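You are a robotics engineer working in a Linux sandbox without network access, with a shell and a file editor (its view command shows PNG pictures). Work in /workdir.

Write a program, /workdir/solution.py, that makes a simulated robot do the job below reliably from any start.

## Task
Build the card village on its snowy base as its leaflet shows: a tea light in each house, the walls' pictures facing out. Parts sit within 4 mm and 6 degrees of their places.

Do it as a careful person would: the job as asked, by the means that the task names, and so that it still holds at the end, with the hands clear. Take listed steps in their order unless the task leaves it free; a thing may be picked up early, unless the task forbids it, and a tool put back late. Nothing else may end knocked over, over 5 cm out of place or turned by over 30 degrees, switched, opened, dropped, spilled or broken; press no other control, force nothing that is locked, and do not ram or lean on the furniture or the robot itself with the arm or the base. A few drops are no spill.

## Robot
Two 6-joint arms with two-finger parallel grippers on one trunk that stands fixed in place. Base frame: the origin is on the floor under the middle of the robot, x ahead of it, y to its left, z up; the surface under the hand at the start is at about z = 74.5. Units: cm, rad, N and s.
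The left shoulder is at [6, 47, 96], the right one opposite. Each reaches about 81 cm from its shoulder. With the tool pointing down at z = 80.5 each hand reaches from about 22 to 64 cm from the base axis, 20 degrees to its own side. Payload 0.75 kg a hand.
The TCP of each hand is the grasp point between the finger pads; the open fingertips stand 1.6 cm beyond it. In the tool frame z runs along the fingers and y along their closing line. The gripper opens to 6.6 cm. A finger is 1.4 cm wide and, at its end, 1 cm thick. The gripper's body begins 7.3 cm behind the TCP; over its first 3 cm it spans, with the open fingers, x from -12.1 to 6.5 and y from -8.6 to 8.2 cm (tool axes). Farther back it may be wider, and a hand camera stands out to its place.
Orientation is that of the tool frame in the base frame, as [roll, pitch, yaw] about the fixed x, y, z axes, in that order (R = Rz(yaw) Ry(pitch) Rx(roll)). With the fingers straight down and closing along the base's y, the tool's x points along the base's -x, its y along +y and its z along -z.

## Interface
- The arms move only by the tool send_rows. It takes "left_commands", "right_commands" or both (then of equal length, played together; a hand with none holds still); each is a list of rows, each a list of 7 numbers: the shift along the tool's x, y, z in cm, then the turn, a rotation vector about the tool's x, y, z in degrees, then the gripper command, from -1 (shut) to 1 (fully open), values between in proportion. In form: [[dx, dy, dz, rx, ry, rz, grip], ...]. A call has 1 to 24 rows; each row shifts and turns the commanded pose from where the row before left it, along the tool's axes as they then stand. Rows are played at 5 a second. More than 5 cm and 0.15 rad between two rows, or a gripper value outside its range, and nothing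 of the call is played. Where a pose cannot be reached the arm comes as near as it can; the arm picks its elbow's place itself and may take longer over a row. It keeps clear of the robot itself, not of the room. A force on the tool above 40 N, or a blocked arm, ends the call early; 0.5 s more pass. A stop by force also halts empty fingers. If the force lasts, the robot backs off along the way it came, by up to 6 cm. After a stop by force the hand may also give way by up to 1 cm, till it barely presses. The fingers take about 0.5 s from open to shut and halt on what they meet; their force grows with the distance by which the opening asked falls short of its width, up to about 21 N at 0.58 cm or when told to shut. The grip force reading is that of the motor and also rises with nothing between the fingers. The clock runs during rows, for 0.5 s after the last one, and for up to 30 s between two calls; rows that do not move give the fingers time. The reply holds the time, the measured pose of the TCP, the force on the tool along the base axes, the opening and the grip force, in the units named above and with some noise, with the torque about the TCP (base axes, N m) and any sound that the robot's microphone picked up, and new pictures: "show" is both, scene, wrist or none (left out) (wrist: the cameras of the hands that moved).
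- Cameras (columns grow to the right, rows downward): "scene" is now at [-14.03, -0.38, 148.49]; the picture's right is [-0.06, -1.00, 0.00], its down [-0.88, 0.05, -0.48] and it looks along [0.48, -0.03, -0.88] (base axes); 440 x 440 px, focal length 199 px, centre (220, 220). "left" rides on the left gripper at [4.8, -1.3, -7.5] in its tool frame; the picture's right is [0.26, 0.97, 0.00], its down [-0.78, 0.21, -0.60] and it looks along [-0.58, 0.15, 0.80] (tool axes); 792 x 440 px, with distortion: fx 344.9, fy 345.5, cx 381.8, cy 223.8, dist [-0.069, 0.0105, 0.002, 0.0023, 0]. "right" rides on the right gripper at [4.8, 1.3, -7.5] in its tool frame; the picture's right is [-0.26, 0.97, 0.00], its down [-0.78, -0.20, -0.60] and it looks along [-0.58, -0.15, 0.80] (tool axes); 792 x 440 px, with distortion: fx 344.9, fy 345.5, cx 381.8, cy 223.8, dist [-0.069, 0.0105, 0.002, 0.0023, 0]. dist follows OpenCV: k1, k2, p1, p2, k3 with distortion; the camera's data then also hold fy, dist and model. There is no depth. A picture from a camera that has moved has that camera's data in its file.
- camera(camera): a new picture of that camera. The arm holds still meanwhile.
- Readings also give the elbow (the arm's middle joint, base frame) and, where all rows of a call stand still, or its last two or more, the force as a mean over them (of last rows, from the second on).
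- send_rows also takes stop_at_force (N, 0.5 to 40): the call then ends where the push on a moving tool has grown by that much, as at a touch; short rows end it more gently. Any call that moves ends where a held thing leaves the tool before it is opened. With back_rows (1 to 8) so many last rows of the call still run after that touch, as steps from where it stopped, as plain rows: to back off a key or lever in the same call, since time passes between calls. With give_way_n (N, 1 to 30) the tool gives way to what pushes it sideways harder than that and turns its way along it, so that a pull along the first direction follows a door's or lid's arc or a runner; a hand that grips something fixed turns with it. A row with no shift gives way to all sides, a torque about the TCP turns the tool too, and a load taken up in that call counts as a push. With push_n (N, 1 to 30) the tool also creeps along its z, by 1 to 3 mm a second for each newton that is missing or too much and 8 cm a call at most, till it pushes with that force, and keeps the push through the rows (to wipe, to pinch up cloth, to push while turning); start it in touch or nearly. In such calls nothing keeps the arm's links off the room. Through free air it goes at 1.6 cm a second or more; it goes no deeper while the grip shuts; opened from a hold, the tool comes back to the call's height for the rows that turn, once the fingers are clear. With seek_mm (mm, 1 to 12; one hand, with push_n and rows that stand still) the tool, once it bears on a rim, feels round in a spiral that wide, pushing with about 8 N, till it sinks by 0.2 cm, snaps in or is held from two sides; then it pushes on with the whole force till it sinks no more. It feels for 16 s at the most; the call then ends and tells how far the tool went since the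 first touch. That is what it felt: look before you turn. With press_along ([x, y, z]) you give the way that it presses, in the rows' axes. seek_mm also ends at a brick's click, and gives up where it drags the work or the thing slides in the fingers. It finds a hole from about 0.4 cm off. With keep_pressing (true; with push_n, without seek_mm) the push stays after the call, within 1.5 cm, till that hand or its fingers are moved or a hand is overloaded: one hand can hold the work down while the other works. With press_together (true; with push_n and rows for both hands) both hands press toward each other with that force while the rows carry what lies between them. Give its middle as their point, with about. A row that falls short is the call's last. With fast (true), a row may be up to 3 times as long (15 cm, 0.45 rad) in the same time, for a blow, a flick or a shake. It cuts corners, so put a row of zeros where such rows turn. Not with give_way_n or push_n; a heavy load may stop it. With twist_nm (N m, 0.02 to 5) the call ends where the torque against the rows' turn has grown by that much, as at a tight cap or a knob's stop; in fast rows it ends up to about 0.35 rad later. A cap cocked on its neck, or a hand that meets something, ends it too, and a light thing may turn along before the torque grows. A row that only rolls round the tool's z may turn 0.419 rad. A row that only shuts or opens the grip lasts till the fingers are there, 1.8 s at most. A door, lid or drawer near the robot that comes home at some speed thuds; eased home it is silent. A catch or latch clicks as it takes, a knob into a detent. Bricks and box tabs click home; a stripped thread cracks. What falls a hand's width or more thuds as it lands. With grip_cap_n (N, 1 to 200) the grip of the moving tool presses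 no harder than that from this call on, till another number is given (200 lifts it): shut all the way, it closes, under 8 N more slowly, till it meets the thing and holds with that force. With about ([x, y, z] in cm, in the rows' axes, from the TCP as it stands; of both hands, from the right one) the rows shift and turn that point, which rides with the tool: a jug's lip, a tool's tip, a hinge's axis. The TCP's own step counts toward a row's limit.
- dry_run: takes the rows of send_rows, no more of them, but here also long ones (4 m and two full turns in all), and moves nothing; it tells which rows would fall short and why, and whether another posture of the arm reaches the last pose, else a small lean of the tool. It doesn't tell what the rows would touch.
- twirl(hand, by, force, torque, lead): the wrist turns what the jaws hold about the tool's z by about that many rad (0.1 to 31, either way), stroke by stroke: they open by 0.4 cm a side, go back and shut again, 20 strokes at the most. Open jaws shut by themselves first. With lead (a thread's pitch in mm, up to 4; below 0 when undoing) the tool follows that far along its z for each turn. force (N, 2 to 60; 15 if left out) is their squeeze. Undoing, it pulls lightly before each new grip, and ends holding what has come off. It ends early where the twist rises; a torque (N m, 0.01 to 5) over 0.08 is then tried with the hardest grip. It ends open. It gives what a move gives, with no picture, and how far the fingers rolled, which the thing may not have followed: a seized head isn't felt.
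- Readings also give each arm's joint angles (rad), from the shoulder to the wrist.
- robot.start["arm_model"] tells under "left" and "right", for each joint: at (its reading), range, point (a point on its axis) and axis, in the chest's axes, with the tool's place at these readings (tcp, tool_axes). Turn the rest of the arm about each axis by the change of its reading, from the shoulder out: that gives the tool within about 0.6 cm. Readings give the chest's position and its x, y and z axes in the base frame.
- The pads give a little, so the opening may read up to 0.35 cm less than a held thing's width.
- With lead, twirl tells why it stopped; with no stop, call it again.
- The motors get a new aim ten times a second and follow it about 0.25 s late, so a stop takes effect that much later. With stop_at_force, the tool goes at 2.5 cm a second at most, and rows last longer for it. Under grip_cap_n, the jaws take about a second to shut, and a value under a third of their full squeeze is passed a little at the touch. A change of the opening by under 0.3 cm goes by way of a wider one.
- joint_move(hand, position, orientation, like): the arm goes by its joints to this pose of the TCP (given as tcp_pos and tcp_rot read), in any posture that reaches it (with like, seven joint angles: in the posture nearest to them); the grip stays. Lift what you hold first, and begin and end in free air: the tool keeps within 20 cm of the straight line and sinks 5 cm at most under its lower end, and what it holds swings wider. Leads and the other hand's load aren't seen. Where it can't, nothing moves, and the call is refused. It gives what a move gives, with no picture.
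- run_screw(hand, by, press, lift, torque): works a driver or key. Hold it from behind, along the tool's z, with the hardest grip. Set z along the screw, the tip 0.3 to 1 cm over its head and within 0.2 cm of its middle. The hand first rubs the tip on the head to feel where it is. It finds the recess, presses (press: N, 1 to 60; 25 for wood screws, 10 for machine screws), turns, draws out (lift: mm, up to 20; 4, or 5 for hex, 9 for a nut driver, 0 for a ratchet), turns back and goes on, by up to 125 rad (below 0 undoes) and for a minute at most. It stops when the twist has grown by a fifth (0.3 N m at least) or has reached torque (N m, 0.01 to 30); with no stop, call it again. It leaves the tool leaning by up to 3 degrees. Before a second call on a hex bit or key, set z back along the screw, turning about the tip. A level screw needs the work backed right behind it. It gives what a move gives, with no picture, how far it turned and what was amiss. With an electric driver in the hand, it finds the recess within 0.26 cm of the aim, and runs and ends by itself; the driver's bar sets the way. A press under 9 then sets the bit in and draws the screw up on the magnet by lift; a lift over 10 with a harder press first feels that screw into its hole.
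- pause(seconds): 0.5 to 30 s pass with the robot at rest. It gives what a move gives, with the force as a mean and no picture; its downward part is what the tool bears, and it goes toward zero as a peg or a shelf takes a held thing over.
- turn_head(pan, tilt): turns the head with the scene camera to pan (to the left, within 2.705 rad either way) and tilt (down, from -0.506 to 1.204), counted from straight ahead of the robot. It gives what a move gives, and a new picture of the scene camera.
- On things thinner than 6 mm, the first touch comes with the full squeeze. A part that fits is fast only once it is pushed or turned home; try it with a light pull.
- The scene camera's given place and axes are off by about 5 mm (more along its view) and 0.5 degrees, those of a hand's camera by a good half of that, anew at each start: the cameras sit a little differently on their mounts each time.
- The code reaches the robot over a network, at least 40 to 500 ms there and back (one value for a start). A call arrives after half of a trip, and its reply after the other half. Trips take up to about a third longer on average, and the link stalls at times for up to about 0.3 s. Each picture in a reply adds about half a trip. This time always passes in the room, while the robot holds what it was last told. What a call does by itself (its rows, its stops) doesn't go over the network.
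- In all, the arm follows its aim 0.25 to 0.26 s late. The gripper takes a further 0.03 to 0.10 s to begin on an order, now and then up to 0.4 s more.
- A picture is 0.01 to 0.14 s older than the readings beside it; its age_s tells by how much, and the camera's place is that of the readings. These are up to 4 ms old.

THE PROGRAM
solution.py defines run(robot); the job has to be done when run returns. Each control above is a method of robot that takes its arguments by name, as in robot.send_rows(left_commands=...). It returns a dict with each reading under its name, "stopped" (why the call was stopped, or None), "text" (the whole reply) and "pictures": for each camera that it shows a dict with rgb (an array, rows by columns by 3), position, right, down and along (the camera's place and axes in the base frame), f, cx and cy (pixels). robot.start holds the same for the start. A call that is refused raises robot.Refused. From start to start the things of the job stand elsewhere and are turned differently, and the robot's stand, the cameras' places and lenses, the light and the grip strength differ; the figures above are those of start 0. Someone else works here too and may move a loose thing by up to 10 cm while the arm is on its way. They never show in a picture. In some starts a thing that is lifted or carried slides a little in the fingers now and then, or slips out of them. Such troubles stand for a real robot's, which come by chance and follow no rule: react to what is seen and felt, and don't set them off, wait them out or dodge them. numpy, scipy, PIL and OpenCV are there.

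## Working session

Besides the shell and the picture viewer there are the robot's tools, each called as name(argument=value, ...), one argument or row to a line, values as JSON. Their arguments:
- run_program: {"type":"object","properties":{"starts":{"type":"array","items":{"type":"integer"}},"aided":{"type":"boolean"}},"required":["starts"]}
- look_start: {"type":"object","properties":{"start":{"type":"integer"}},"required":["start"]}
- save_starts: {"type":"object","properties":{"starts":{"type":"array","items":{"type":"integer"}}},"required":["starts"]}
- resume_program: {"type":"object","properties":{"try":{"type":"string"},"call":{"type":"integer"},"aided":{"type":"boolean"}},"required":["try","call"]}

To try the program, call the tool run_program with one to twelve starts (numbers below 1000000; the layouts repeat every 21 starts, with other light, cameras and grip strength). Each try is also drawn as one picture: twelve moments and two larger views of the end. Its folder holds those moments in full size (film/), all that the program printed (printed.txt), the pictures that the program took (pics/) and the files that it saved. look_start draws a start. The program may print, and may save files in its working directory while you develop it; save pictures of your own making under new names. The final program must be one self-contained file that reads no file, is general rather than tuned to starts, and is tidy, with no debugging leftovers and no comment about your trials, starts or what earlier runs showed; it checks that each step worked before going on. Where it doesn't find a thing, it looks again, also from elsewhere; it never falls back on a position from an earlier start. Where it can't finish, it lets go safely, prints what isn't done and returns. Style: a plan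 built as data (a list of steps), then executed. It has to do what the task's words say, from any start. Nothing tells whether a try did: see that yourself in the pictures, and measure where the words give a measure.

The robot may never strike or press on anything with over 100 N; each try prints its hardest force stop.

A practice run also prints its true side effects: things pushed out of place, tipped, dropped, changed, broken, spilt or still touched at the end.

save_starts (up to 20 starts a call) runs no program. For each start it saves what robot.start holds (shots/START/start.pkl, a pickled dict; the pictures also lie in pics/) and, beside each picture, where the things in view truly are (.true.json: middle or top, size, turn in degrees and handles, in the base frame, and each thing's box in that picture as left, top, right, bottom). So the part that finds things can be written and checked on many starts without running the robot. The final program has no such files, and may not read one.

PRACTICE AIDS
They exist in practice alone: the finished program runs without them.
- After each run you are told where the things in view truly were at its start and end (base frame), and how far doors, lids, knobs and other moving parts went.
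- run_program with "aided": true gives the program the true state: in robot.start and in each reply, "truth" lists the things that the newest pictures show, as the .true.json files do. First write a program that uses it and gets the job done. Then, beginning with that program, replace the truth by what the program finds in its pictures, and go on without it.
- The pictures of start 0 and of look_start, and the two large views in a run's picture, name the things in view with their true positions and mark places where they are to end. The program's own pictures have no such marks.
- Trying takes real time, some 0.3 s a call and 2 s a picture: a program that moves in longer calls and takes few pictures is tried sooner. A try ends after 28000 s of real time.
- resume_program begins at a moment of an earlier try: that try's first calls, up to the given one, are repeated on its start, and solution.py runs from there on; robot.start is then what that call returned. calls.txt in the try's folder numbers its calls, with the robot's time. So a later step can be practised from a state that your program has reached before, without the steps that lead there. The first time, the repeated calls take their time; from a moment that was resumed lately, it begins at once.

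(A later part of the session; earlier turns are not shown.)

```bash
cd /workdir; cat src/c_vision.py src/d_search.py
```

```text
# ---------------------------------------------------------------- fitting shapes to pictures

def tint(rgb):
    """Hue and saturation of colours, whatever their brightness."""
    logs = np.log(np.maximum(rgb, 0) + 12.0)
    return logs[..., ::2] - logs[..., 1:2]


def likeness(seen, wanted, breadth=0.2):
    """How well seen colours fit wanted ones, from 0 to 1."""
    want = tint(wanted)
    width = breadth * (1 + np.linalg.norm(want, axis=-1))
    hue = ((tint(seen) - want) ** 2).sum(-1) / width ** 2
    level = np.log((seen.max(-1) + 5) / (wanted.max(-1) + 5))
    return np.exp(-0.5 * (hue + (np.maximum(level - 0.3, 0) / 0.25) ** 2 + (np.minimum(level + 0.8, 0) / 0.4) ** 2))


class Body:
    """Anything whose pose is estimated: a thing on the table or a hand."""

    def __init__(self, name, pose, shape=None):
        self.name, self.pose, self.shape = name, pose, shape or Shape()

    def covers(self, points, margin):
        """Which points lie over or under the body, or within a margin of that."""
        low, high = self.shape.bounds
        local = apply(inverse(self.pose), points)[..., :2]
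        return ((local > low[:2, 0] - margin) & (local < high[:2, 0] + margin)).all(-1)


def mesh(bodies):
    """The triangles of some bodies, in the room."""
    return np.vstack([np.zeros((0, 3, 3))] + [apply(body.pose, body.shape.triangles) for body in bodies])


class Tie:
    """The belief that a body stands at anchor.pose @ offset (or at offset), give or take sigma (cm, degrees)."""

    def __init__(self, body, offset, sigma, anchor=None):
        self.body, self.offset, self.anchor = body, offset, anchor
        self.sigma = spread(*sigma)


class View:
    """A picture, taken by a camera that rides on a body."""

    def __init__(self, picture, body, mounting, balance=1.0, arms=()):
        self.rgb, self.body, self.mounting, self.balance, self.arms = picture["rgb"], body, mounting, balance, list(arms)
        self.focal = np.array([picture["f"], picture.get("fy", picture["f"])])
        self.centre = np.array([picture["cx"], picture["cy"]])
        self.distortion = picture.get("dist", np.zeros(5))
        self.size = np.array(self.rgb.shape[1::-1])

    def image(self):
        return cv2.GaussianBlur((self.rgb * self.balance).astype(np.float32), (0, 0), 0.7)

    @property
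    def pose(self):
        return self.body.pose @ self.mounting

    def pixels(self, points):
        """Where points of the room lie in the picture; far outside it if they are out of sight."""
        local = apply(inverse(self.pose), points)
        depth = np.maximum(local[..., 2], 0.5)
        x, y = np.clip(local[..., 0] / depth, -1.8, 1.8), np.clip(local[..., 1] / depth, -1.8, 1.8)
        k1, k2, p1, p2, _ = self.distortion
        r2 = x * x + y * y
        scale = 1 + r2 * (k1 + k2 * r2)
        bent = np.stack([x * scale + 2 * p1 * x * y + p2 * (r2 + 2 * x * x),
                         y * scale + 2 * p2 * x * y + p1 * (r2 + 2 * y * y)], -1)
        return np.where(local[..., 2:] > 0.5, bent * self.focal + self.centre, -1e3)

    def shows(self, pixels, border=3):
        return ((pixels > border) & (pixels < self.size - 1 - border)).all(-1)

    def colours(self, pixels):
        grid = pixels.reshape(-1, pixels.shape[-2], 2).astype(np.float32)
        parts = [cv2.remap(self.image, grid[i:i + 30000], None, cv2.INTER_LINEAR, borderMode=cv2.BORDER_REPLICATE)
                 for i in range(0, len(grid), 30000)]
        return np.vstack(parts).reshape(*pixels.shape[:-1], 3)

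    def sees(self, points, bodies, border=3):
        """Which points are in the picture, and behind neither these bodies nor the arms."""
        seen = self.shows(self.pixels(points), border)
        rays, corners = points[seen] - self.pose[:3, 3], mesh([*bodies, *self.arms]) - self.pose[:3, 3]
        volume = np.linalg.det(corners)
        walls = np.cross(corners, np.roll(corners, -1, 1)) * np.sign(volume)[:, None, None]
        a, b, c = rays.astype(np.float32) @ walls.transpose(1, 2, 0).astype(np.float32)
        reach = 1 - 0.35 / np.linalg.norm(rays, axis=1, keepdims=True)
        seen[seen] = ~((a > 0) & (b > 0) & (c > 0) & ((a + b + c) * reach > abs(volume))).any(1)
        return seen


class Edges:
    """The edges of some bodies that a view should show, and where the picture has them."""

    def __init__(self, view, bodies, blockers):
        self.view, self.bodies = view, bodies
        eye = view.pose[:3, 3]
        rows, owners = [np.zeros((0, 15))], [np.zeros(0, int)]
        for index, body in enumerate(bodies):
            edges = body.shape.edges
            points = apply(body.pose, edges[:, :3])
            facing = (unit(eye - points) * (edges[:, 6:9] @ body.pose[:3, :3].T)).sum(1) > 0.04
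            keep = np.flatnonzero(facing & view.shows(view.pixels(points)))
            if len(keep):
                keep = keep[view.sees(points[keep], [b for b in blockers if b is not body or b.shape.hides_itself])]
            rows.append(edges[keep])
            owners.append(np.full(len(keep), index))
        self.rows, self.owner = np.vstack(rows), np.concatenate(owners)
        points, tangents, normals = self.placed(0), self.placed(3), self.placed(6)
        self.plain = (unit(eye - points) * normals).sum(1) > 0.2        # not seen at a graze
        self.start = view.pixels(points)
        along = unit(view.pixels(points + 0.01 * tangents) - self.start)
        self.inward = along[:, ::-1] * (1, -1)

    def placed(self, column):
        """Points (column 0) or directions of the edges in the room."""
        poses = np.array([b.pose for b in self.bodies])[self.owner]
        turned = np.einsum("nij,nj->ni", poses[:, :3, :3], self.rows[:, column:column + 3])
        return turned + poses[:, :3, 3] if column == 0 else turned

    def scores(self, reach):
        """For each edge, how much each place across it, up to reach pixels off, looks like that edge."""
        offsets = np.arange(-reach - 3, reach + 3.1, 0.5)
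        seen = self.view.colours(self.start[:, None] + offsets[:, None] * self.inward[:, None])
        inside, outside = self.rows[:, None, 9:12], self.rows[:, None, 12:15]
        change = seen[:, 7:-5] - seen[:, 5:-7]
        strength = np.linalg.norm(change, axis=-1)
        like = likeness(seen, inside)
        within, beyond = like[:, 10:-2], like[:, 2:-10]
        agree = np.maximum((unit(change) * unit(np.nan_to_num(inside - outside))).sum(-1), 0)
        differ = np.maximum(1 - beyond / np.maximum(within, 0.05), 0.25)
        known = np.isfinite(outside[..., 0])
        trust = within * np.where(known, agree ** 2, differ)
        return offsets[6:-6], strength * np.where(known, agree, 1), trust

    def match(self, reach):
        """Finds each edge within reach pixels: sets its offset and the weight of the find."""
        offsets, strength, trust = self.scores(reach + 0.5)
        before, here, after = strength[:, :-2], strength[:, 1:-1], strength[:, 2:]
        quality = ((here >= before) & (here > after)) * trust[:, 1:-1] * here ** 2 / (here ** 2 + 64)
        best = (quality * np.sqrt(here) * np.exp(-(offsets[1:-1] / reach) ** 2)).argmax(1)
        at = np.arange(len(best)), best
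        bow = np.minimum(before[at] - 2 * here[at] + after[at], -1e-6)
        self.found = offsets[1:-1][best] + 0.25 * np.clip((before[at] - after[at]) / bow, -1, 1)
        self.weight = np.where(quality[at] > 0.1, quality[at], 0)

    def errors(self):
        """Each edge's distance from its find in pixels, and how that changes as its point moves in the room."""
        points = self.placed(0)
        pixels = self.view.pixels(points)
        slopes = np.stack([((self.view.pixels(points + 0.01 * axis) - pixels) * self.inward).sum(1) / 0.01
                           for axis in (X, Y, Z)], 1)
        return ((pixels - self.start) * self.inward).sum(1) - self.found, slopes, points


def leverage(pose, points, slopes):
    """Carries slopes at points over to a twist of the pose that the points ride on."""
    R = pose[:3, :3]
    return np.c_[slopes @ R, np.cross(points - pose[:3, 3], slopes) @ R]


def solve(sets, ties, scale):
    """One robust least-squares step for all tied bodies; returns the covariance of each."""
    free = list(dict.fromkeys(tie.body for tie in ties))
    slot = {body: slice(6 * i, 6 * i + 6) for i, body in enumerate(free)}
    rows, errors = [], []
    for tie in ties:
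        J = np.zeros((6, 6 * len(free)))
        J[:, slot[tie.body]] = np.eye(6)
        if tie.anchor in slot:
            J[:, slot[tie.anchor]] = -adjoint(inverse(tie.offset))
        expected = tie.offset if tie.anchor is None else tie.anchor.pose @ tie.offset
        rows.append(J / tie.sigma[:, None])
        errors.append(between(expected, tie.body.pose) / tie.sigma)
    for edges in sets:
        error, slopes, points = edges.errors()
        J = np.zeros((len(error), 6 * len(free)))
        if edges.view.body in slot:
            J[:, slot[edges.view.body]] -= leverage(edges.view.body.pose, points, slopes)
        for index, body in enumerate(edges.bodies):
            if body in slot:
                own = edges.owner == index
                J[own, slot[body]] += leverage(body.pose, points[own], slopes[own])
        weight = np.sqrt(edges.weight) / (1 + (error / scale) ** 2) / max(scale, 0.8)
        rows.append(J * weight[:, None])
        errors.append(error * weight)
    J, error = np.vstack(rows), np.concatenate(errors)
    covariance = np.linalg.inv(J.T @ J)
    change = -covariance @ (J.T @ error)
    for body in free:
        body.pose = body.pose @ step(change[slot[body]])
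    return {body: covariance[slot[body], slot[body]] for body in free}


def fit(views, bodies, blockers, ties, reaches):
    """Moves the tied bodies till the shapes match the pictures, searching ever more narrowly."""
    for reach in reaches:
        sets = [edges for edges in (Edges(view, bodies, blockers) for view in views) if len(edges.rows)]
        for edges in sets:
            edges.match(reach)
        for scale in (reach / 1.5, reach / 2.5, reach / 3):
            covariance = solve(sets, ties, scale)
    return sets, covariance


def support(sets, *bodies):
    """How many edges of some bodies the pictures confirm, and how many they should show."""
    good = total = 0
    for edges in sets:
        own = edges.plain & np.isin(edges.owner, [i for i, body in enumerate(edges.bodies) if body in bodies])
        good += (own & (edges.weight > 0) & (abs(edges.errors()[0]) < 1.0)).sum()
        total += own.sum()
    return good, total


def slide(view, bodies, blockers, reach):
    """The shift of the picture, up to reach pixels, that best lays the shapes' colours on it."""
    edges = Edges(view, bodies, blockers)
    if not len(edges.rows):
        return np.zeros(2)
    every = slice(None, None, max(1, len(edges.rows) // 250))
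    start, inward, inside = edges.start[every], edges.inward[every], edges.rows[every, 9:12]
    best = np.zeros(2)
    for span, pitch in ((reach, 4), (4, 1)):
        grid = best + np.array(list(itertools.product(np.arange(-span, span + 1, pitch), repeat=2)))
        within, beyond = (likeness(view.colours(start + grid[:, None] + d * inward), inside) for d in (pitch + 1, -pitch - 1))
        score = (within * (1 - beyond)).sum(1) * (1 - 0.2 * (grid ** 2).sum(1) / reach ** 2)
        best = grid[score.argmax()]
    return best



# ---------------------------------------------------------------- searching pictures

def leaning(seen, wanted):
    """How clearly seen colours are wanted ones, even if blurred into the wood of the table, from 0 to 1."""
    have, want = tint(seen) - tint(WOOD), tint(wanted) - tint(WOOD)
    size = np.linalg.norm(want, axis=-1)
    part = np.clip((have * want).sum(-1) / size ** 2, 0, 1.1)
    astray = ((have - part[..., None] * want) ** 2).sum(-1) / (0.07 + 0.2 * size) ** 2
    level = np.log((seen.max(-1) + 5) / (wanted.max(-1) + 5))
    return np.clip(2 * part - 0.35, 0, 1) * np.exp(-0.5 * (astray + (np.maximum(abs(level + 0.3) - 0.55, 0) / 0.25) ** 2))


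def rate(views, bodies, poses, blockers):
    """How well the views show all the colours of a body, and of those that ride on it, at each of many poses."""
    seats = [inverse(bodies[0].pose) @ body.pose for body in bodies]
    spots = np.vstack([np.c_[apply(seat, body.shape.patches[:, :3]), body.shape.patches[:, 3:6] @ seat[:3, :3].T,
                             body.shape.patches[:, 6:]] for seat, body in zip(seats, bodies)])
    groups = (spots[:, None, 6:] == np.unique(spots[:, 6:], axis=0)).all(-1)
    shares = groups / groups.sum(0)
    counts = np.full((len(poses), groups.shape[1]), 0.3)
    scores, middles = 0.02 * counts, poses[:, :3] @ np.r_[spots[:, :3].mean(0), 1]
    for view, first in itertools.product(views, range(0, len(poses), 5000)):
        some = first + np.flatnonzero(view.sees(middles[first:first + 5000], blockers))
        if len(some):
            turns = poses[some, :3, :3].transpose(0, 2, 1)
            points = spots[:, :3] @ turns + poses[some, None, :3, 3]
            pixels = view.pixels(points)
            shown = view.shows(pixels) & ((unit(view.pose[:3, 3] - points) * (spots[:, 3:6] @ turns)).sum(-1) > 0.15)
            like = leaning(view.colours(pixels), spots[:, 6:9])
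            scores[some] += (shown * np.where(spots[:, 9] > 0, like, 1 - like)) @ shares
            counts[some] += shown @ shares
    return np.exp(np.log(scores / counts + 0.01).mean(1))


def hunt(views, bodies, poses, pitch, blockers, count=8):
    """The best places for a body among and between poses that lie a pitch apart, with their ratings."""
    ratings, dice = rate(views, bodies, poses, blockers), np.random.default_rng(0)
    for _ in range(count):
        best = poses[ratings.argmax()]
        alike = np.linalg.norm(poses[:, :3, :3] - best[:3, :3], axis=(1, 2)) <= 4.5 * max(pitch[3:])
        ratings[alike & (np.linalg.norm(poses[:, :3, 3] - best[:3, 3], axis=1) < 3 * max(pitch[:3]))] = -1
        for size in (0.6, 0.25):
            near = best @ steps(np.vstack([np.zeros(6), dice.normal(0, size, (80, 6)) * pitch]))
            closer = rate(views, bodies, near, blockers)
            best = near[closer.argmax()]
        yield closer.max(), best


def bare_wood(view, parts):
    """The pixels of a view that show nothing but the table."""
    mask = (likeness(view.image, np.float32(WOOD), 0.1) > 0.5).astype(np.uint8)
    for part in parts:
        cv2.fillConvexPoly(mask, cv2.convexHull(view.pixels(apply(part.pose, part.shape.corners)).astype(np.int32)), 0)
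    _, labels, sizes, _ = cv2.connectedComponentsWithStats(cv2.morphologyEx(mask, cv2.MORPH_OPEN, np.ones((3, 3))))
    return (labels > 0) & (sizes[labels, cv2.CC_STAT_AREA] > 0.06 * view.focal.prod())


class Relief:
    """How high the things on the table may be, at most: all is taken to be full till a camera has looked through it."""

    CELL = 1.5
    STEEP, TALLEST = 3.3, 31    # what is tall leans back, as a leaflet on its stand does

    def __init__(self):
        axes = np.arange(26, 90, self.CELL), np.arange(-63, 64, self.CELL), np.arange(0, 32, self.CELL) + TABLE
        self.points = np.stack(np.meshgrid(*axes, indexing="ij"), -1)
        self.free = np.zeros(self.points.shape[:3], bool)

    def carve(self, view, parts):
        pixels = view.pixels(self.points)
        shown = view.shows(pixels)
        columns, rows = pixels[shown].round().astype(int).T
        self.free[shown] |= bare_wood(view, parts)[rows, columns]

    def bare(self, known):
        """Which cells of the table hold nothing, apart from the known things."""
        return np.any([self.free[..., 0]] + [thing.covers(self.points[..., 0, :], 1.6) for thing in known], axis=0)

    def surface(self, known):
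        """Points on the outside of all else that stands about."""
        xs = self.points[..., 0, 0]
        inland = xs - np.maximum.accumulate(np.where(self.bare(known), xs, xs.min() - self.CELL))
        heights = self.points[..., 2] - TABLE
        full = np.logical_and.accumulate(~self.free & (heights < np.minimum(self.STEEP * inland, self.TALLEST)[..., None]), -1)
        full |= binary_dilation(full, np.ones((1, 7, 1))) & ~self.free & (heights > 8)      # boards overhang their feet
        return self.points[full & ~binary_erosion(full, border_value=1) & (heights > 0)]
```

```bash
cd /workdir; cat src/e_arm.py; cat src/j_run.py
```

```text
# ---------------------------------------------------------------- one arm

class Trouble(Exception):
    """A step did not go as it should."""


class NoWay(Trouble):
    """A hand cannot get somewhere."""


class Lost(Trouble):
    """A part has fallen where it cannot be taken up again."""


def read_pose(reply, side):
    T = shift(*reply[side + "_tcp_pos"])
    T[:3, :3] = Rotation.from_euler("xyz", reply[side + "_tcp_rot"]).as_matrix()
    return T


class Arm:
    """An arm with soft joints, whose readings are corrected by what its camera sees."""

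    # Likely sizes of the errors: joint zeros, the shoulder's place, the camera's seat.
    DOUBT = np.r_[np.array([1.2, 1, 1.5, 3, 3, 3]) * DEG, 1.2, 1.2, 0.4, spread(0.35, 0.35)]

    def __init__(self, robot, side):
        self.robot, self.side = robot, side
        self.errors, self.sightings, self.trim = np.zeros(15), [], np.eye(4)
        self.lead = np.array([[5, -4, -7, 3, 2, 4], [-6, -32, -20, -4, -8, -7]]) / 1000    # aim less reading, each way
        self.hand, self.forearm = Body(side + " hand", np.eye(4)), Body(side + " forearm", np.eye(4), forearm_shape())
        self.grip, self.held, self.hold = OPEN, None, None
        self.read(robot.start)
        self.aim = self.q

    def read(self, reply):
        self.reply = reply
        self.q = joints_for(self.side, read_pose(reply, self.side))
        if np.isnan(self.q).any():
            self.q = np.delete(reply[self.side + "_joint angles"], 2)
        self.opening = reply[self.side + "_gripper_width"]
        self.refresh()

    def refresh(self):
        self.hand.pose, self.forearm.pose = self.tool(self.q), self.frames(self.q)[3]
        self.hand.shape = hand_shape(self.side, round(self.opening, 1))
        if self.held:
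            self.held.pose = self.hand.pose @ self.hold

    def frames(self, q):
        return self.trim @ shift(*self.errors[6:9]) @ np.array(chain(self.side, q + self.errors[:6]))

    def tool(self, q):
        return self.frames(q)[-1]

    @property
    def mounting(self):
        return mount(self.side) @ step(self.errors[9:])

    def postures(self, poses):
        """The readings that put the tool at poses, and how far (rad) each stays from the end of the arm's range."""
        q = joints_for(self.side, inverse(self.trim @ shift(*self.errors[6:9])) @ poses) - self.errors[:6]
        ends = 6 * (np.ptp(LIMITS, axis=1) / 2 - abs(q - LIMITS.mean(1))).min(-1)
        return q, np.nan_to_num(np.minimum.reduce([q[..., 2] - UPPER_BEND, q[..., 4], ends]))

    def posture(self, pose, spare=0.3):
        q, ease = self.postures(pose)
        return q if ease > spare else None

    def calibrate(self):
        """Finds the errors that best explain where the camera was seen to be at each reading; returns the worst misfit (cm)."""
        def misfit(e):
            rows = [between(shift(*e[6:9]) @ forward(self.side, q + e[:6]) @ mount(self.side) @ step(e[9:]), seen)
                    / spread(0.06, 0.12) for q, seen in self.sightings]
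            return np.concatenate(rows + [e / self.DOUBT])
        self.errors = least_squares(misfit, self.errors, loss="soft_l1", f_scale=2, x_scale=self.DOUBT, ftol=1e-4).x
        self.refresh()
        return max(apart(self.tool(q) @ self.mounting, seen)[0] for q, seen in self.sightings)

    def anchor(self, aim):
        """Sets the commanded pose outright, since it drifts as rows add up."""
        self.aim, pose = aim, forward(self.side, aim)
        with contextlib.suppress(self.robot.Refused):
            self.read(self.robot.joint_move(hand=self.side, position=pose[:3, 3].tolist(),
                                            orientation=Rotation.from_matrix(pose[:3, :3]).as_euler("xyz").tolist(),
                                            like=list(self.reply[self.side + "_joint angles"])))

    def row(self, twist):
        return [*map(float, twist / spread(1, 1)), float(np.clip(2 * self.grip / OPEN - 1, -1, 1))]

    def play(self, aims):
        """Sends the joints through these aims."""
        rows, last = [], self.aim
        for aim in np.clip(aims, *(LIMITS + (0.01, -0.01)).T):
            distance, angle = apart(forward(self.side, last), forward(self.side, aim))
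            stops = [forward(self.side, q) for q in np.linspace(last, aim, 2 + int(max(distance / 4.5, angle / 7.5)))]
            rows += [self.row(twist) for twist in map(between, stops, stops[1:])]
            last = aim
        for first in range(0, len(rows), 24):
            try:
                self.read(self.robot.send_rows(**{self.side + "_commands": rows[first:first + 24]}))
                stopped = self.reply["stopped"] or "out of reach" in self.reply["text"] and "out of reach"
            except self.robot.Refused as refusal:
                stopped = refusal
            if stopped:
                self.anchor(self.q)
                raise Trouble(f"the {self.side} arm was stopped: {stopped}")
        self.aim = last

    def jaws(self, opening):
        self.grip = opening
        self.play([self.aim] * 3)

    def relax(self):
        """Aims about where the joints are, so that the hand pushes on nothing."""
        behind = np.clip(self.aim - self.q, self.lead[1], self.lead[0])
        behind[1] = self.lead[:, 1].mean()
        self.play(np.linspace(self.aim, self.q + behind, 4)[1:])

    @property
    def strain(self):
        """How far (cm) the tool is held back from its aim by more than the joints' friction."""
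        behind = self.aim - self.q
        return np.linalg.norm(jacobian(self.side, self.q)[:3] @ (behind - np.clip(behind, self.lead[1], self.lead[0])))

    def follow(self, path):
        """Goes through these readings, aiming past them by as much as the joints trail."""
        path = np.array(path)
        ways = np.tanh(np.diff(path, axis=0, prepend=[self.q]) / 0.001)
        lead, aims = np.clip(self.aim - self.q, self.lead[1], self.lead[0]), []
        for q, way in zip(path, ways):
            lead = lead + abs(way) * (np.where(way > 0, *self.lead) - lead)
            aims.append(q + lead)
        self.play(aims)

    def line(self, pose, pace=0.5):
        """Moves the tool straight to a pose, by about pace cm a row."""
        distance, angle = apart(self.hand.pose, pose)
        count = int(max(distance, angle / 5) / pace) + 1
        path = [self.posture(blend(self.hand.pose, pose, (i + 1) / count), 0.1) for i in range(count)]
        if any(q is None for q in path) or abs(np.diff([self.q] + path, axis=0)).max() > 0.5:
            raise NoWay(f"the {self.side} arm cannot go straight there")
        self.follow(path)

    def levers(self, offset):
        """How a frame at an offset from the tool moves, in its own axes, for each joint's turn."""
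        return adjoint(inverse(offset)) @ jacobian(self.side, self.q + self.errors[:6])

    def settle(self, goal, offset, tolerance, height=0.0, effort=1.2):
        """Nudges the joints till a frame at an offset from the tool is at its goal; returns the error left, in tolerances.

        With a height, the frame stays that far above the goal, on the arc along which the shoulder alone would lower it.
        The arm gives up where its strain exceeds the effort."""
        weigh, grain = np.diag(1 / spread(*tolerance)), np.array([1.5, 1, 1, 0.6, 0.6, 1.2]) * DEG
        if height:
            arc = self.levers(offset)[:, 1] / self.levers(offset)[2, 1]
            goal = goal @ step(height * arc)
            weigh[:2, 2] = -weigh[:2, :2] @ arc[:2]
        for left in range(10, -1, -1):
            error = weigh @ between(self.hand.pose @ offset, goal)
            if abs(error).max() < 1 or self.strain > effort or not left:
                return abs(error).max()
            J = weigh @ self.levers(offset)
            change = 0.85 * np.linalg.solve(J.T @ J + np.diag(grain ** -2.0), J.T @ error)
            way = np.sign(change) * (abs(change) * np.linalg.norm(J, axis=0) > 0.35)
            slack = way * np.where(way > 0, *self.lead) - 0.1 * np.ptp(self.lead, axis=0)
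            before, further = self.q, np.maximum(way * (self.aim - self.q), slack)
            self.play(np.linspace(self.aim, np.where(way, self.q + change + way * further, self.aim), 4)[1:])
            for row, sign in enumerate((1, -1)):
                moved = (way == sign) & (sign * (self.q - before) > 0.002) & (self.strain < 1.2)
                self.lead[row, moved] += 0.3 * np.clip(self.aim - self.q - self.lead[row], -0.01, 0.01)[moved]

    def sink(self, depth, upright=True):
        """Lowers the load with the wrist left still: straight down, or by the shoulder alone."""
        levers, change = self.levers(self.hold)[:3, :3], np.zeros(6)
        change[:3] = np.linalg.solve(levers, -depth * Z) if upright else -depth * Y / levers[2, 1]
        start, moving = self.q + np.where(change > 0, *self.lead), abs(change) > 0.003
        self.play([np.where(moving, start + part * change, self.aim) for part in np.linspace(0, 1, 3 + int(depth / 0.25))])

    def wriggle(self):
        """Shakes the wrist and the heading loose while the shoulder keeps pressing."""
        middle = np.where(np.arange(6) == 1, self.aim, self.q + self.lead.mean(0) / 2 + (self.aim - self.q) / 2)
        swing = (np.ptp(self.lead, axis=0) / 2 + (0.001, 0, 0, 0.006, 0.006, 0.014)) * (1, 0, 1, 1, 1, 1)
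        phases = np.outer(np.arange(12), (1, 0, 1, 1, 1, 1.5)) * np.pi / 3 + (0, 0, 0.5 * np.pi, 0, 0.5 * np.pi, 0)
        self.play([*(middle + swing * np.sin(phases)), middle])


# ---------------------------------------------------------------- the leaflet, step by step

# A step's tasks (kind, house, side), the lean that its cards are left at, and the leans that other cards must have for it.
# The window walls fit closely, so the walls beside them are first tipped apart like a funnel, and set upright afterwards.
Step = collections.namedtuple("Step", "tasks lean needs")
APART = 5.0
ENDS = [(kind, house, side) for house in PLOTS for kind, side in WALL_SIDES if kind != "window"]
SIDES = [(kind, house, side) for house in PLOTS for kind, side in WALL_SIDES if kind == "window"]
PLAN = [
    Step([("light", house) for house in PLOTS], None, {}),
    Step(ENDS, APART, {}),
    Step(SIDES, 0, {"door": APART, "gable": APART}),
    Step([("roof", house) for house in PLOTS], None, {"door": 0, "gable": 0, "window": 0}),
    Step([("short", house) for house in PLOTS], 0, {"door": 0, "gable": 0}),
    Step([("tall", house) for house in PLOTS], None, {"short": 0}),
]


class Foreman(Builder):
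    """Works through the plan; after any trouble it finds out how things stand, and plans anew."""

    def __init__(self, robot):
        super().__init__(robot)
        self.plumbings = collections.Counter()

    def undone(self, plan):
        """The steps of a plan that are left, each as a list of the jobs that are left of it."""
        done = [part.job.task for part in self.parts if part.job]
        steps = [[Job(self.base, task, step.lean, step.needs) for task in step.tasks if task not in done] for step in plan]
        return [jobs for jobs in steps if jobs]

    def straighten(self, needs, houses):
        """Makes sure that the cards of some houses have the leans that are needed."""
        cards = [card for card in self.slotted if card.job and card.job.house in houses and card.kind in needs]
        looks = collections.Counter()
        while True:
            self.track()
            wrong = [card for card in cards if card.sure and abs(card.lean - needs[card.kind]) > LEAN / 2 and self.plumbings[card] < 10]
            unsure = [card for card in cards if not card.sure and looks[card] < 3]
            if wrong:
                card = min(wrong, key=lambda card: card.kind == "window")
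                self.plumbings[card] += 1
                hindrances = [arm.held for arm in self.arms if arm.held] + self.roofs_over(card)
                if hindrances:
                    self.set_aside(hindrances[0])
                    raise Trouble(f"the {card.name} leans")
                self.plumb(card, needs[card.kind])
                looks.clear()
            elif unsure:
                with contextlib.suppress(NoWay):
                    self.examine(unsure[0], again=looks[unsure[0]] > 0)
                looks[unsure[0]] += 1
            else:
                return

    def advance(self, steps):
        """Does the first of some steps. If its parts are hard to reach, the rack is drawn to a better place first."""
        self.straighten(steps[0][0].needs, [job.house for job in steps[0]])
        for tows in range(4):
            moves = self.schedule(steps[0], iter(range(4)))
            self.note("schedule", moves and [f"{m.part.name}:{m.price:.1f}" for m in moves])
            if tows == 3 or any(arm.held for arm in self.arms) or (moves and (tows or self.hardship(steps[:1]) < 4)):
                break
            goal = self.handier_rack(steps)
            if goal is None or (moves and np.less(apart(goal, self.rack.pose), (0.8, 2)).all()):
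                break
            self.tow(goal)
        if not moves:
            raise NoWay("no hand can bring the next parts to their places")
        for index, move in enumerate(moves):
            self.straighten(move.job.needs, [later.job.house for later in moves[index:]])
            self.deliver(move.part, move.job)

    def inspect(self):
        """Looks the finished village over; whatever sits askew is put on again."""
        for part in [part for part in self.parts if part.kind in ("roof", "tall")]:
            self.check_placed(part, self.examine(part))
        self.straighten({"door": 0, "gable": 0}, PLOTS)

    def work(self, plan):
        """Tells whether the plan was carried out."""
        for arm in self.arms:
            arm.anchor(arm.q)
        for _ in range(25):
            try:
                if self.rack_home is None:
                    self.survey()
                self.recover()
                self.track()
                while self.undone(plan):
                    self.advance(self.undone(plan))
                self.inspect()
                return True
            except Trouble as trouble:
                print(f"Setback: {trouble}.")
                self.note("TROUBLE", trouble)
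                if isinstance(trouble, Lost):
                    break
        return False

    def withdraw(self):
        """Empties the hands and takes them away."""
        for arm, put_down in itertools.product(self.arms, (self.set_aside, self.set_aside, self.lay_down)):
            if arm.held and arm.opening > 0.1:
                with contextlib.suppress(Trouble):
                    put_down(arm.held)
        for arm in self.arms:
            with contextlib.suppress(Trouble):
                self.park(arm)


def run(robot):
    foreman = Foreman(robot)
    finished = foreman.work(PLAN)
    foreman.withdraw()
    left = [f"the {job.kind} on the {job.house} side" for jobs in foreman.undone(PLAN) for job in jobs]
    left += [f"setting the {card.name} upright" for card in foreman.slotted if card.sure and abs(card.lean) > LEAN / 2]
    print("The village is built." if finished and not left else f"Not done: {', '.join(left) or 'the last check'}.")
```

```bash
cd /workdir; cat src/f_bench.py
```

```text
# ---------------------------------------------------------------- the bench: seeing and moving among the things

LEDGE = 18.8, 84.0      # front edge and top of the robot's own platform
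ROBOT = np.vstack([box(LEDGE[:1], range(-60, 61), LEDGE[1:])]
                  + [shoulder(side) + box(range(-9, 10, 3), range(-9, 10, 3), range(-12, 7, 3)) for side in SIGN])
TABLETOP = box(range(27, 77, 3), range(-51, 52, 3), [TABLE + 1])
LOW, HIGH = TABLE + 5, TABLE + 13       # floors for travel: above the small things, wherever they are, and above all
Outlook = collections.namedtuple("Outlook", "worth arm q")


def headroom(points, floor):
    """How far points stay from a floor and from the robot's platform."""
    return min(points[:, 2].min() - floor, (points[:, ::2] - LEDGE).max(1).min())


def strides(a, b):
    """Postures on the straight way from one to another, so close that no part of the arm moves far between them."""
    return np.linspace(a, b, int(abs(b - a) @ (50, 50, 45, 15, 25, 10) / 2.5) + 2)[1:]


class Bench:
    """Keeps track of the things on the table and moves the hands among them."""

    def __init__(self, robot):
        self.robot = robot
        self.arms = [Arm(robot, side) for side in SIGN]
        self.lenses = dict(robot.start["pictures"])
        self.balance = dict.fromkeys(self.lenses, np.ones(3))
        self.dice = np.random.default_rng(0)
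        self.base = self.rack = None
        self.parts, self.floor = [], HIGH
        self.clutter = self.litter = np.zeros((0, 3))       # other things: points on their outside, and on the table under them
        self.views, self.latest = [], []        # the pictures of the last search, and of the last look
        self.doubted, self.trusted = [], []     # things that may have moved, and things just found where they were

    def other(self, arm):
        return self.arms[1 - self.arms.index(arm)]

    def holder(self, part):
        return next((arm for arm in self.arms if arm.held is part), None)

    @property
    def things(self):
        return [thing for thing in (self.base, self.rack) if thing] + self.parts

    @property
    def grounded(self):
        """The things that stand on the table itself."""
        return [self.base, self.rack] + [part for part in self.parts if part.place and not part.place.board]

    def riders(self, thing):
        """A thing and all that stands on it."""
        return [thing] + [part for part in self.parts if part.place and part.place.board is thing]

    @property
    def slotted(self):
        """The cards that stand in the slots of the base."""
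        return [part for part in self.parts if part.place and part.place.board is self.base and part.place.slot]

    def roofs_over(self, card):
        return [part for part in self.riders(self.base)[1:] if part.kind == "roof" and part.covers(card.pose[:3, 3], 0)]

    # ---- room to move

    def obstacles(self, *ignored):
        ignored += tuple(arm.held for arm in self.arms)
        return np.vstack([ROBOT, self.clutter] + [apply(b.pose, b.shape.dots) for b in self.things if b not in ignored])

    def gauge(self, arm, ghosts=()):
        """A function that tells how much room an arm and its load have in a posture: all round, and above the floor."""
        other = self.other(arm)
        points = self.obstacles()
        neighbour = np.vstack([apply(b.pose, b.shape.dots) for b in (other.hand, other.forearm, other.held, *ghosts) if b])

        def room(q):
            frames = arm.frames(q)
            moving = [(arm.hand.shape, frames[-1]), (arm.forearm.shape, frames[3])]
            if arm.held:
                moving.append((arm.held.shape, frames[-1] @ arm.hold))
            corners = np.vstack([apply(pose, shape.corners) for shape, pose in moving])
            gaps = [min(shape.gap(pose, points), shape.gap(pose, neighbour) - 1.5) for shape, pose in moving]
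            return np.array([min(*gaps, headroom(corners, TABLE)), corners[:, 2].min() - self.floor])
        return room

    def roomy(self, arm, pose, least):
        """The opening, from the least one up, that keeps the fingers farthest from everything on their way to a pose."""
        clouds = [self.clutter] + [apply(thing.pose, thing.shape.dots) for thing in self.things]

        def risk(opening):
            hand = hand_shape(arm.side, opening)
            return sum(np.exp(-3 * hand.gap(pose @ shift(z=-back), cloud)) for cloud in clouds for back in (0, 2.5))
        return min(np.minimum(least + 0.4 * np.arange(6), OPEN).round(1), key=risk)

    def detour(self, arm, q, size):
        """A posture near another, mostly above it and toward the shoulder; None if the one drawn is out of reach."""
        pose = arm.tool(q)
        home = unit((shoulder(arm.side) - pose[:3, 3]) * (1, 1, 0))
        move = size * (self.dice.uniform(0.2, 1) * Z + self.dice.uniform(-0.1, 0.7) * home + self.dice.normal(0, 0.15, 3))
        via = arm.posture(shift(*move) @ pose, 0.2)
        return via if via is not None and abs(via - q).max() < 2 else None

    def clear_way(self, arm, goal):
        """The postures between which an arm can go straight, to get to a goal. Ways are grown from both ends till they meet."""
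        room = self.gauge(arm)
        ends = [(arm.tool(q), room(q)) for q in (arm.q, goal)]

        def clear(a, b, care):
            for q in np.roll(strides(a, b)[::-1], 3, axis=0):
                wanted = [gaps - 0.3 + care ** 2 * np.dot(apart(arm.tool(q), end), (1, 0.1)) * np.array([0.2, 0.5])
                          for end, gaps in ends]
                if (room(q) < np.min(wanted, axis=0, initial=2.2 * care)).any():
                    return False
            return True
        if clear(arm.q, goal, 1):
            return [arm.q, goal]
        trees = [[arm.q]], [[goal]]
        for attempt in range(300):
            own, others, care = trees[attempt % 2], trees[1 - attempt % 2], 1 - attempt / 600
            way = own[self.dice.integers(len(own)) * (attempt % 6 > 3)]
            via = self.detour(arm, way[-1], self.dice.uniform(5, min(8 + attempt / 3, 20)))
            if via is not None and clear(way[-1], via, care):
                own.append(way + [via])
                for other in others[:1] + others[1:][-3:]:
                    if clear(via, other[-1], care):
                        return (own[-1] + other[::-1])[::-1 if attempt % 2 else 1]
        raise NoWay(f"no clear way for the {arm.side} hand")

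    def travel(self, arm, goal):
        """Takes an arm to a posture, starting and stopping gently."""
        arm.trim = np.eye(4)
        arm.anchor(arm.aim)
        arm.refresh()
        way = self.clear_way(arm, goal)
        stops = np.vstack([arm.q] + list(map(strides, way, way[1:])))
        times = (1 - np.cos(np.linspace(0, np.pi, int(len(stops) * 0.7) + 4)[1:])) / 2 * (len(stops) - 1)
        arm.follow(np.transpose([np.interp(times, range(len(stops)), column) for column in stops.T]))

    def watch(self, outlooks):
        """Goes to the best outlook that there is a way to; returns the arm that went."""
        for _, arm, q in sorted(outlooks, key=lambda outlook: -outlook.worth)[:4]:
            with contextlib.suppress(NoWay):
                self.travel(arm, q)
                return arm
        raise NoWay("there is no place to look from")

    def park(self, arm):
        goal = arm.posture(shift(27, 33 * SIGN[arm.side], 104) @ turn(Z, -25 * SIGN[arm.side]) @ DOWN)
        if abs(goal - arm.q).max() > 0.15:
            self.travel(arm, goal)
        if not arm.held and arm.grip < OPEN:
            arm.jaws(OPEN)

    # ---- seeing

    def imagine(self, arm, q):
        """The view that an arm's camera has in a posture."""
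        hand = Body(arm.hand.name, arm.tool(q), arm.hand.shape)
        others = [Body(b.name, b.pose, b.shape) for b in (self.other(arm).hand, self.other(arm).forearm)]
        return View(self.lenses[arm.side], hand, arm.mounting, self.balance[arm.side], [hand] + others)

    def shoot(self, *arms):
        """New pictures from hands that stand still."""
        reply = self.robot.send_rows(show="wrist", **{arm.side + "_commands": [arm.row(np.zeros(6))] for arm in arms})
        self.lenses.update(reply["pictures"])
        for arm in self.arms:
            arm.read(reply)
        return [self.imagine(arm, arm.q) for arm in arms]

    def viewpoints(self, arm, target, distances, elevations, count, ghosts=()):
        """Postures, well clear of everything, from which an arm's camera looks at a point."""
        draws = self.dice.uniform(*np.transpose([(0, 360), elevations, (0, 360), distances]), (4000, 4))
        cameras = np.tile(shift(*target), (len(draws), 1, 1))
        cameras[:, :3, :3] = Rotation.from_euler("ZYZ", draws[:, :3] + (0, 90, 0), degrees=True).as_matrix()
        cameras[:, :3, 3] -= cameras[:, :3, 2] * draws[:, 3:]
        q, ease = arm.postures(cameras @ turn(X, -16) @ inverse(arm.mounting))
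        room = self.gauge(arm, ghosts)
        easy = q[(ease > 0.45) & (abs(q[:, 3]) < 1.7) & (abs(q[:, 5]) < 2.6)][:8 * count]
        return list(itertools.islice((posture for posture in easy if (room(posture) > (2.4, 0)).all()), count))

    def rebalance(self, view, name, points, colour):
        """Sets a camera's colour balance by points that mostly have a known colour."""
        points = points[view.sees(points, self.parts)]
        if len(points) >= 5:
            seen = np.percentile(view.colours(view.pixels(points)[None])[0], 60, axis=0)
            view.balance = self.balance[name] = view.balance * colour / seen
            del view.image

    def whiten(self, view, name):
        spots = self.base.shape.patches
        self.rebalance(view, name, apply(self.base.pose, spots[(spots[:, 6:9] == WHITE).all(1), :3]), WHITE)

    def calibrate(self, arm, wanted=6):
        """Looks at the base from several sides, to learn where the arm truly is at its readings."""
        known = np.diag(Arm.DOUBT ** -2.0)
        arm.errors, arm.sightings = np.zeros(15), []
        for _ in range(2 * wanted):
            if len(arm.sightings) >= wanted:
                return
            first = not arm.sightings
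            places = self.viewpoints(arm, self.base.pose[:3, 3] + (2, 3 * SIGN[arm.side], 0),
                                     (30, 36) if first else (22, 34), (55, 85) if first else (35, 85), 40)
            gains = []
            for q in places:
                J = np.c_[jacobian(arm.side, q), np.r_[arm.tool(q)[:3, :3].T, np.zeros((3, 3))], adjoint(arm.mounting)]
                gains.append(J.T @ (J / spread(0.06, 0.12)[:, None] ** 2))
            best = int(np.argmax([np.linalg.slogdet(known + gain)[1] for gain in gains]))
            self.travel(arm, places[best])
            view, = self.shoot(arm)
            guess = view.body.pose
            if first:
                self.rebalance(view, arm.side, TABLETOP, WOOD)
            across, down = slide(view, self.things, self.parts, 64 if len(arm.sightings) < 2 else 24) / view.focal
            view.body.pose = view.pose @ spin([down, -across, 0]) @ inverse(view.mounting)
            ties = [Tie(view.body, guess, (1.5, 6))] + [self.tie(thing, 0.5) for thing in self.things if thing is not self.base]
            sets, _ = fit([view], self.things, self.things, ties, (16, 10, 6, 4, 2.5, 1.5))
            good, total = support(sets, self.base)
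            self.note("calibrate", arm.side, good, total, apart(guess, view.body.pose), sets=sets)
            if good > max(150, 0.5 * total):
                self.whiten(view, arm.side)
                known = known + gains[best]
                self.views.append(view)
                arm.sightings.append((arm.q, view.pose))
                misfit = arm.calibrate()
                self.note("misfit", misfit)
                if misfit > 0.5:
                    break
        raise Trouble(f"the {arm.side} camera does not find the base where it was")

    def tie(self, thing, doubt):
        """What is known of where a thing stands before a picture is taken."""
        place = getattr(thing, "place", None)
        if place and place.board:
            return Tie(thing, place.offset @ turn(X, thing.lean), (0.08, 0.03, 0.05, 1.5, 0.3, 0.3), place.board)
        level = TABLE if place else TABLE + BOARD
        return Tie(thing, shift(*thing.pose[:2, 3], level) @ turn(Z, yaw(thing.pose)),
                   (doubt, doubt, 0.02, 0.05, 0.05, doubt * (12 if place else 3)))

    def note(self, *words, sets=None):
        pass

    def doubt(self, sets):
        """Marks the things that the pictures should show, but don't."""
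        for thing in self.grounded:
            good, total = support(sets, *self.riders(thing))
            if good < 0.2 * total - 6 and thing not in self.trusted and (thing is not self.rack or self.riders(thing)[1:]):
                self.note("doubted", thing.name, good, total)
                self.doubted.append(thing)

    def sight_lean(self, card):
        """A card rests in its slot upright or leaning either way; notes which, if the last pictures tell clearly."""
        trials, pose = [], card.pose
        top = EAVES[card.colour] - 0.5 if self.roofs_over(card) else np.inf      # a roof's edges pass for a gable's
        for lean in (-LEAN, 0, LEAN):
            card.pose = card.place.pose @ turn(X, lean)
            sets, _ = fit(self.latest, [card], self.things, [Tie(card, card.pose, (0.08, 0.04, 0.03, 0.6, 0.2, 0.3))], (3, 1.5))
            evidence = sum(edges.weight @ ((abs(edges.errors()[0]) < 1) & (edges.rows[:, 2] < top)) for edges in sets)
            trials.append((evidence, between(card.place.pose, card.pose)[3] / DEG, card.pose))
        best, lean, seen = max(trials, key=lambda trial: trial[0])
        if best > 10 + 1.8 * max((evidence for evidence, other, _ in trials if abs(other - lean) > 2), default=0):
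            card.lean, card.sure, pose = lean, True, seen
        card.pose = pose

    def look(self, *arms):
        """Takes pictures and corrects the hands, their loads and the things by them."""
        self.rack.shape = rack_shape(tuple((*place.offset[:2, 3], kind) for kind, _, place in rack_places(self.rack)
                                           if all(apart(place.pose, part.pose)[0] > 2 for part in self.parts)))
        views = self.latest = self.shoot(*arms)
        hands = {arm: view.body for arm, view in zip(arms, views)}
        ties = [Tie(hand, hand.pose, (0.12, 0.2)) for hand in hands.values()]
        things = [thing for thing in self.things if not any(thing in self.riders(other) for other in self.doubted)]
        for thing in things:
            arm = self.holder(thing)
            if arm:
                ties.append(Tie(thing, arm.hold if arm in hands else thing.pose, (0.3, 0.1, 0.3, 1.5, 3, 1.5), hands.get(arm)))
            else:
                ties.append(self.tie(thing, 0.15))
        sets, _ = fit(views, things, things, ties, (8, 5, 3, 1.5))
        for arm, hand in hands.items():
            arm.trim = hand.pose @ inverse(arm.hand.pose) @ arm.trim
        for arm in self.arms:
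            if arm.held:
                arm.hold = inverse(arm.tool(arm.q)) @ arm.held.pose
            arm.refresh()
        for part in self.grounded[2:]:
            part.place = on_table(part.pose)
        self.doubt(sets)
        for card in self.slotted:
            if card in things:
                self.sight_lean(card)
        self.note("leans", *(f"{card.name.replace(' ', '-')}:{card.lean:.1f}{'' if card.sure else '?'}" for card in self.slotted))
        return sets

    def outlooks(self, arm, part, poses, ghosts=()):
        """Postures from which an arm's camera sees a part at some poses, past the ghosts of the other hand, each with its worth."""
        places, middle = [], apply(poses[-1], part.shape.corners.mean(0) * 0.6)
        for distances in ((17, 26), (24, 34), (32, 44), (42, 60)):
            if len(places) < 25:
                places += self.viewpoints(arm, middle, distances, (15, 65), 35, ghosts)
        edges = part.shape.edges[::3]
        points, normals = np.vstack([apply(pose, edges[:, :3]) for pose in poses]), edges[:, 6:9] @ poses[-1][:3, :3].T
        contrast = np.where(likeness(edges[:, 9:12], np.array(KRAFT)) > 0.3, 0.35, 1)
        marks = np.vstack([apply(b.pose, b.shape.edges[::16, :3]) for b in self.things if b is not part])
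        marks = marks[np.linalg.norm(marks - middle, axis=1) < 16]
        blockers = [b for b in self.parts + list(ghosts[:1]) if b is not part]

        def worth(q):
            view = self.imagine(arm, q)
            view.arms = view.arms[:1 if ghosts else 3]
            seen, known = (view.sees(p, blockers, 15) for p in (points, marks))
            rays = (view.pose[:3, 3] - points).reshape(len(poses), -1, 3)
            slant = np.sin(2 * np.arccos(np.clip((unit(rays) * normals).sum(-1), 0, 1)))
            shown = (seen.reshape(slant.shape) * slant * contrast / np.linalg.norm(rays, axis=-1)).sum(1)
            return np.sqrt(shown).sum() ** 2 * min(known.sum() + 5, 30) / (1 + 0.05 * abs(q - arm.q).sum())
        return [Outlook(worth(q), arm, q) for q in places]
```

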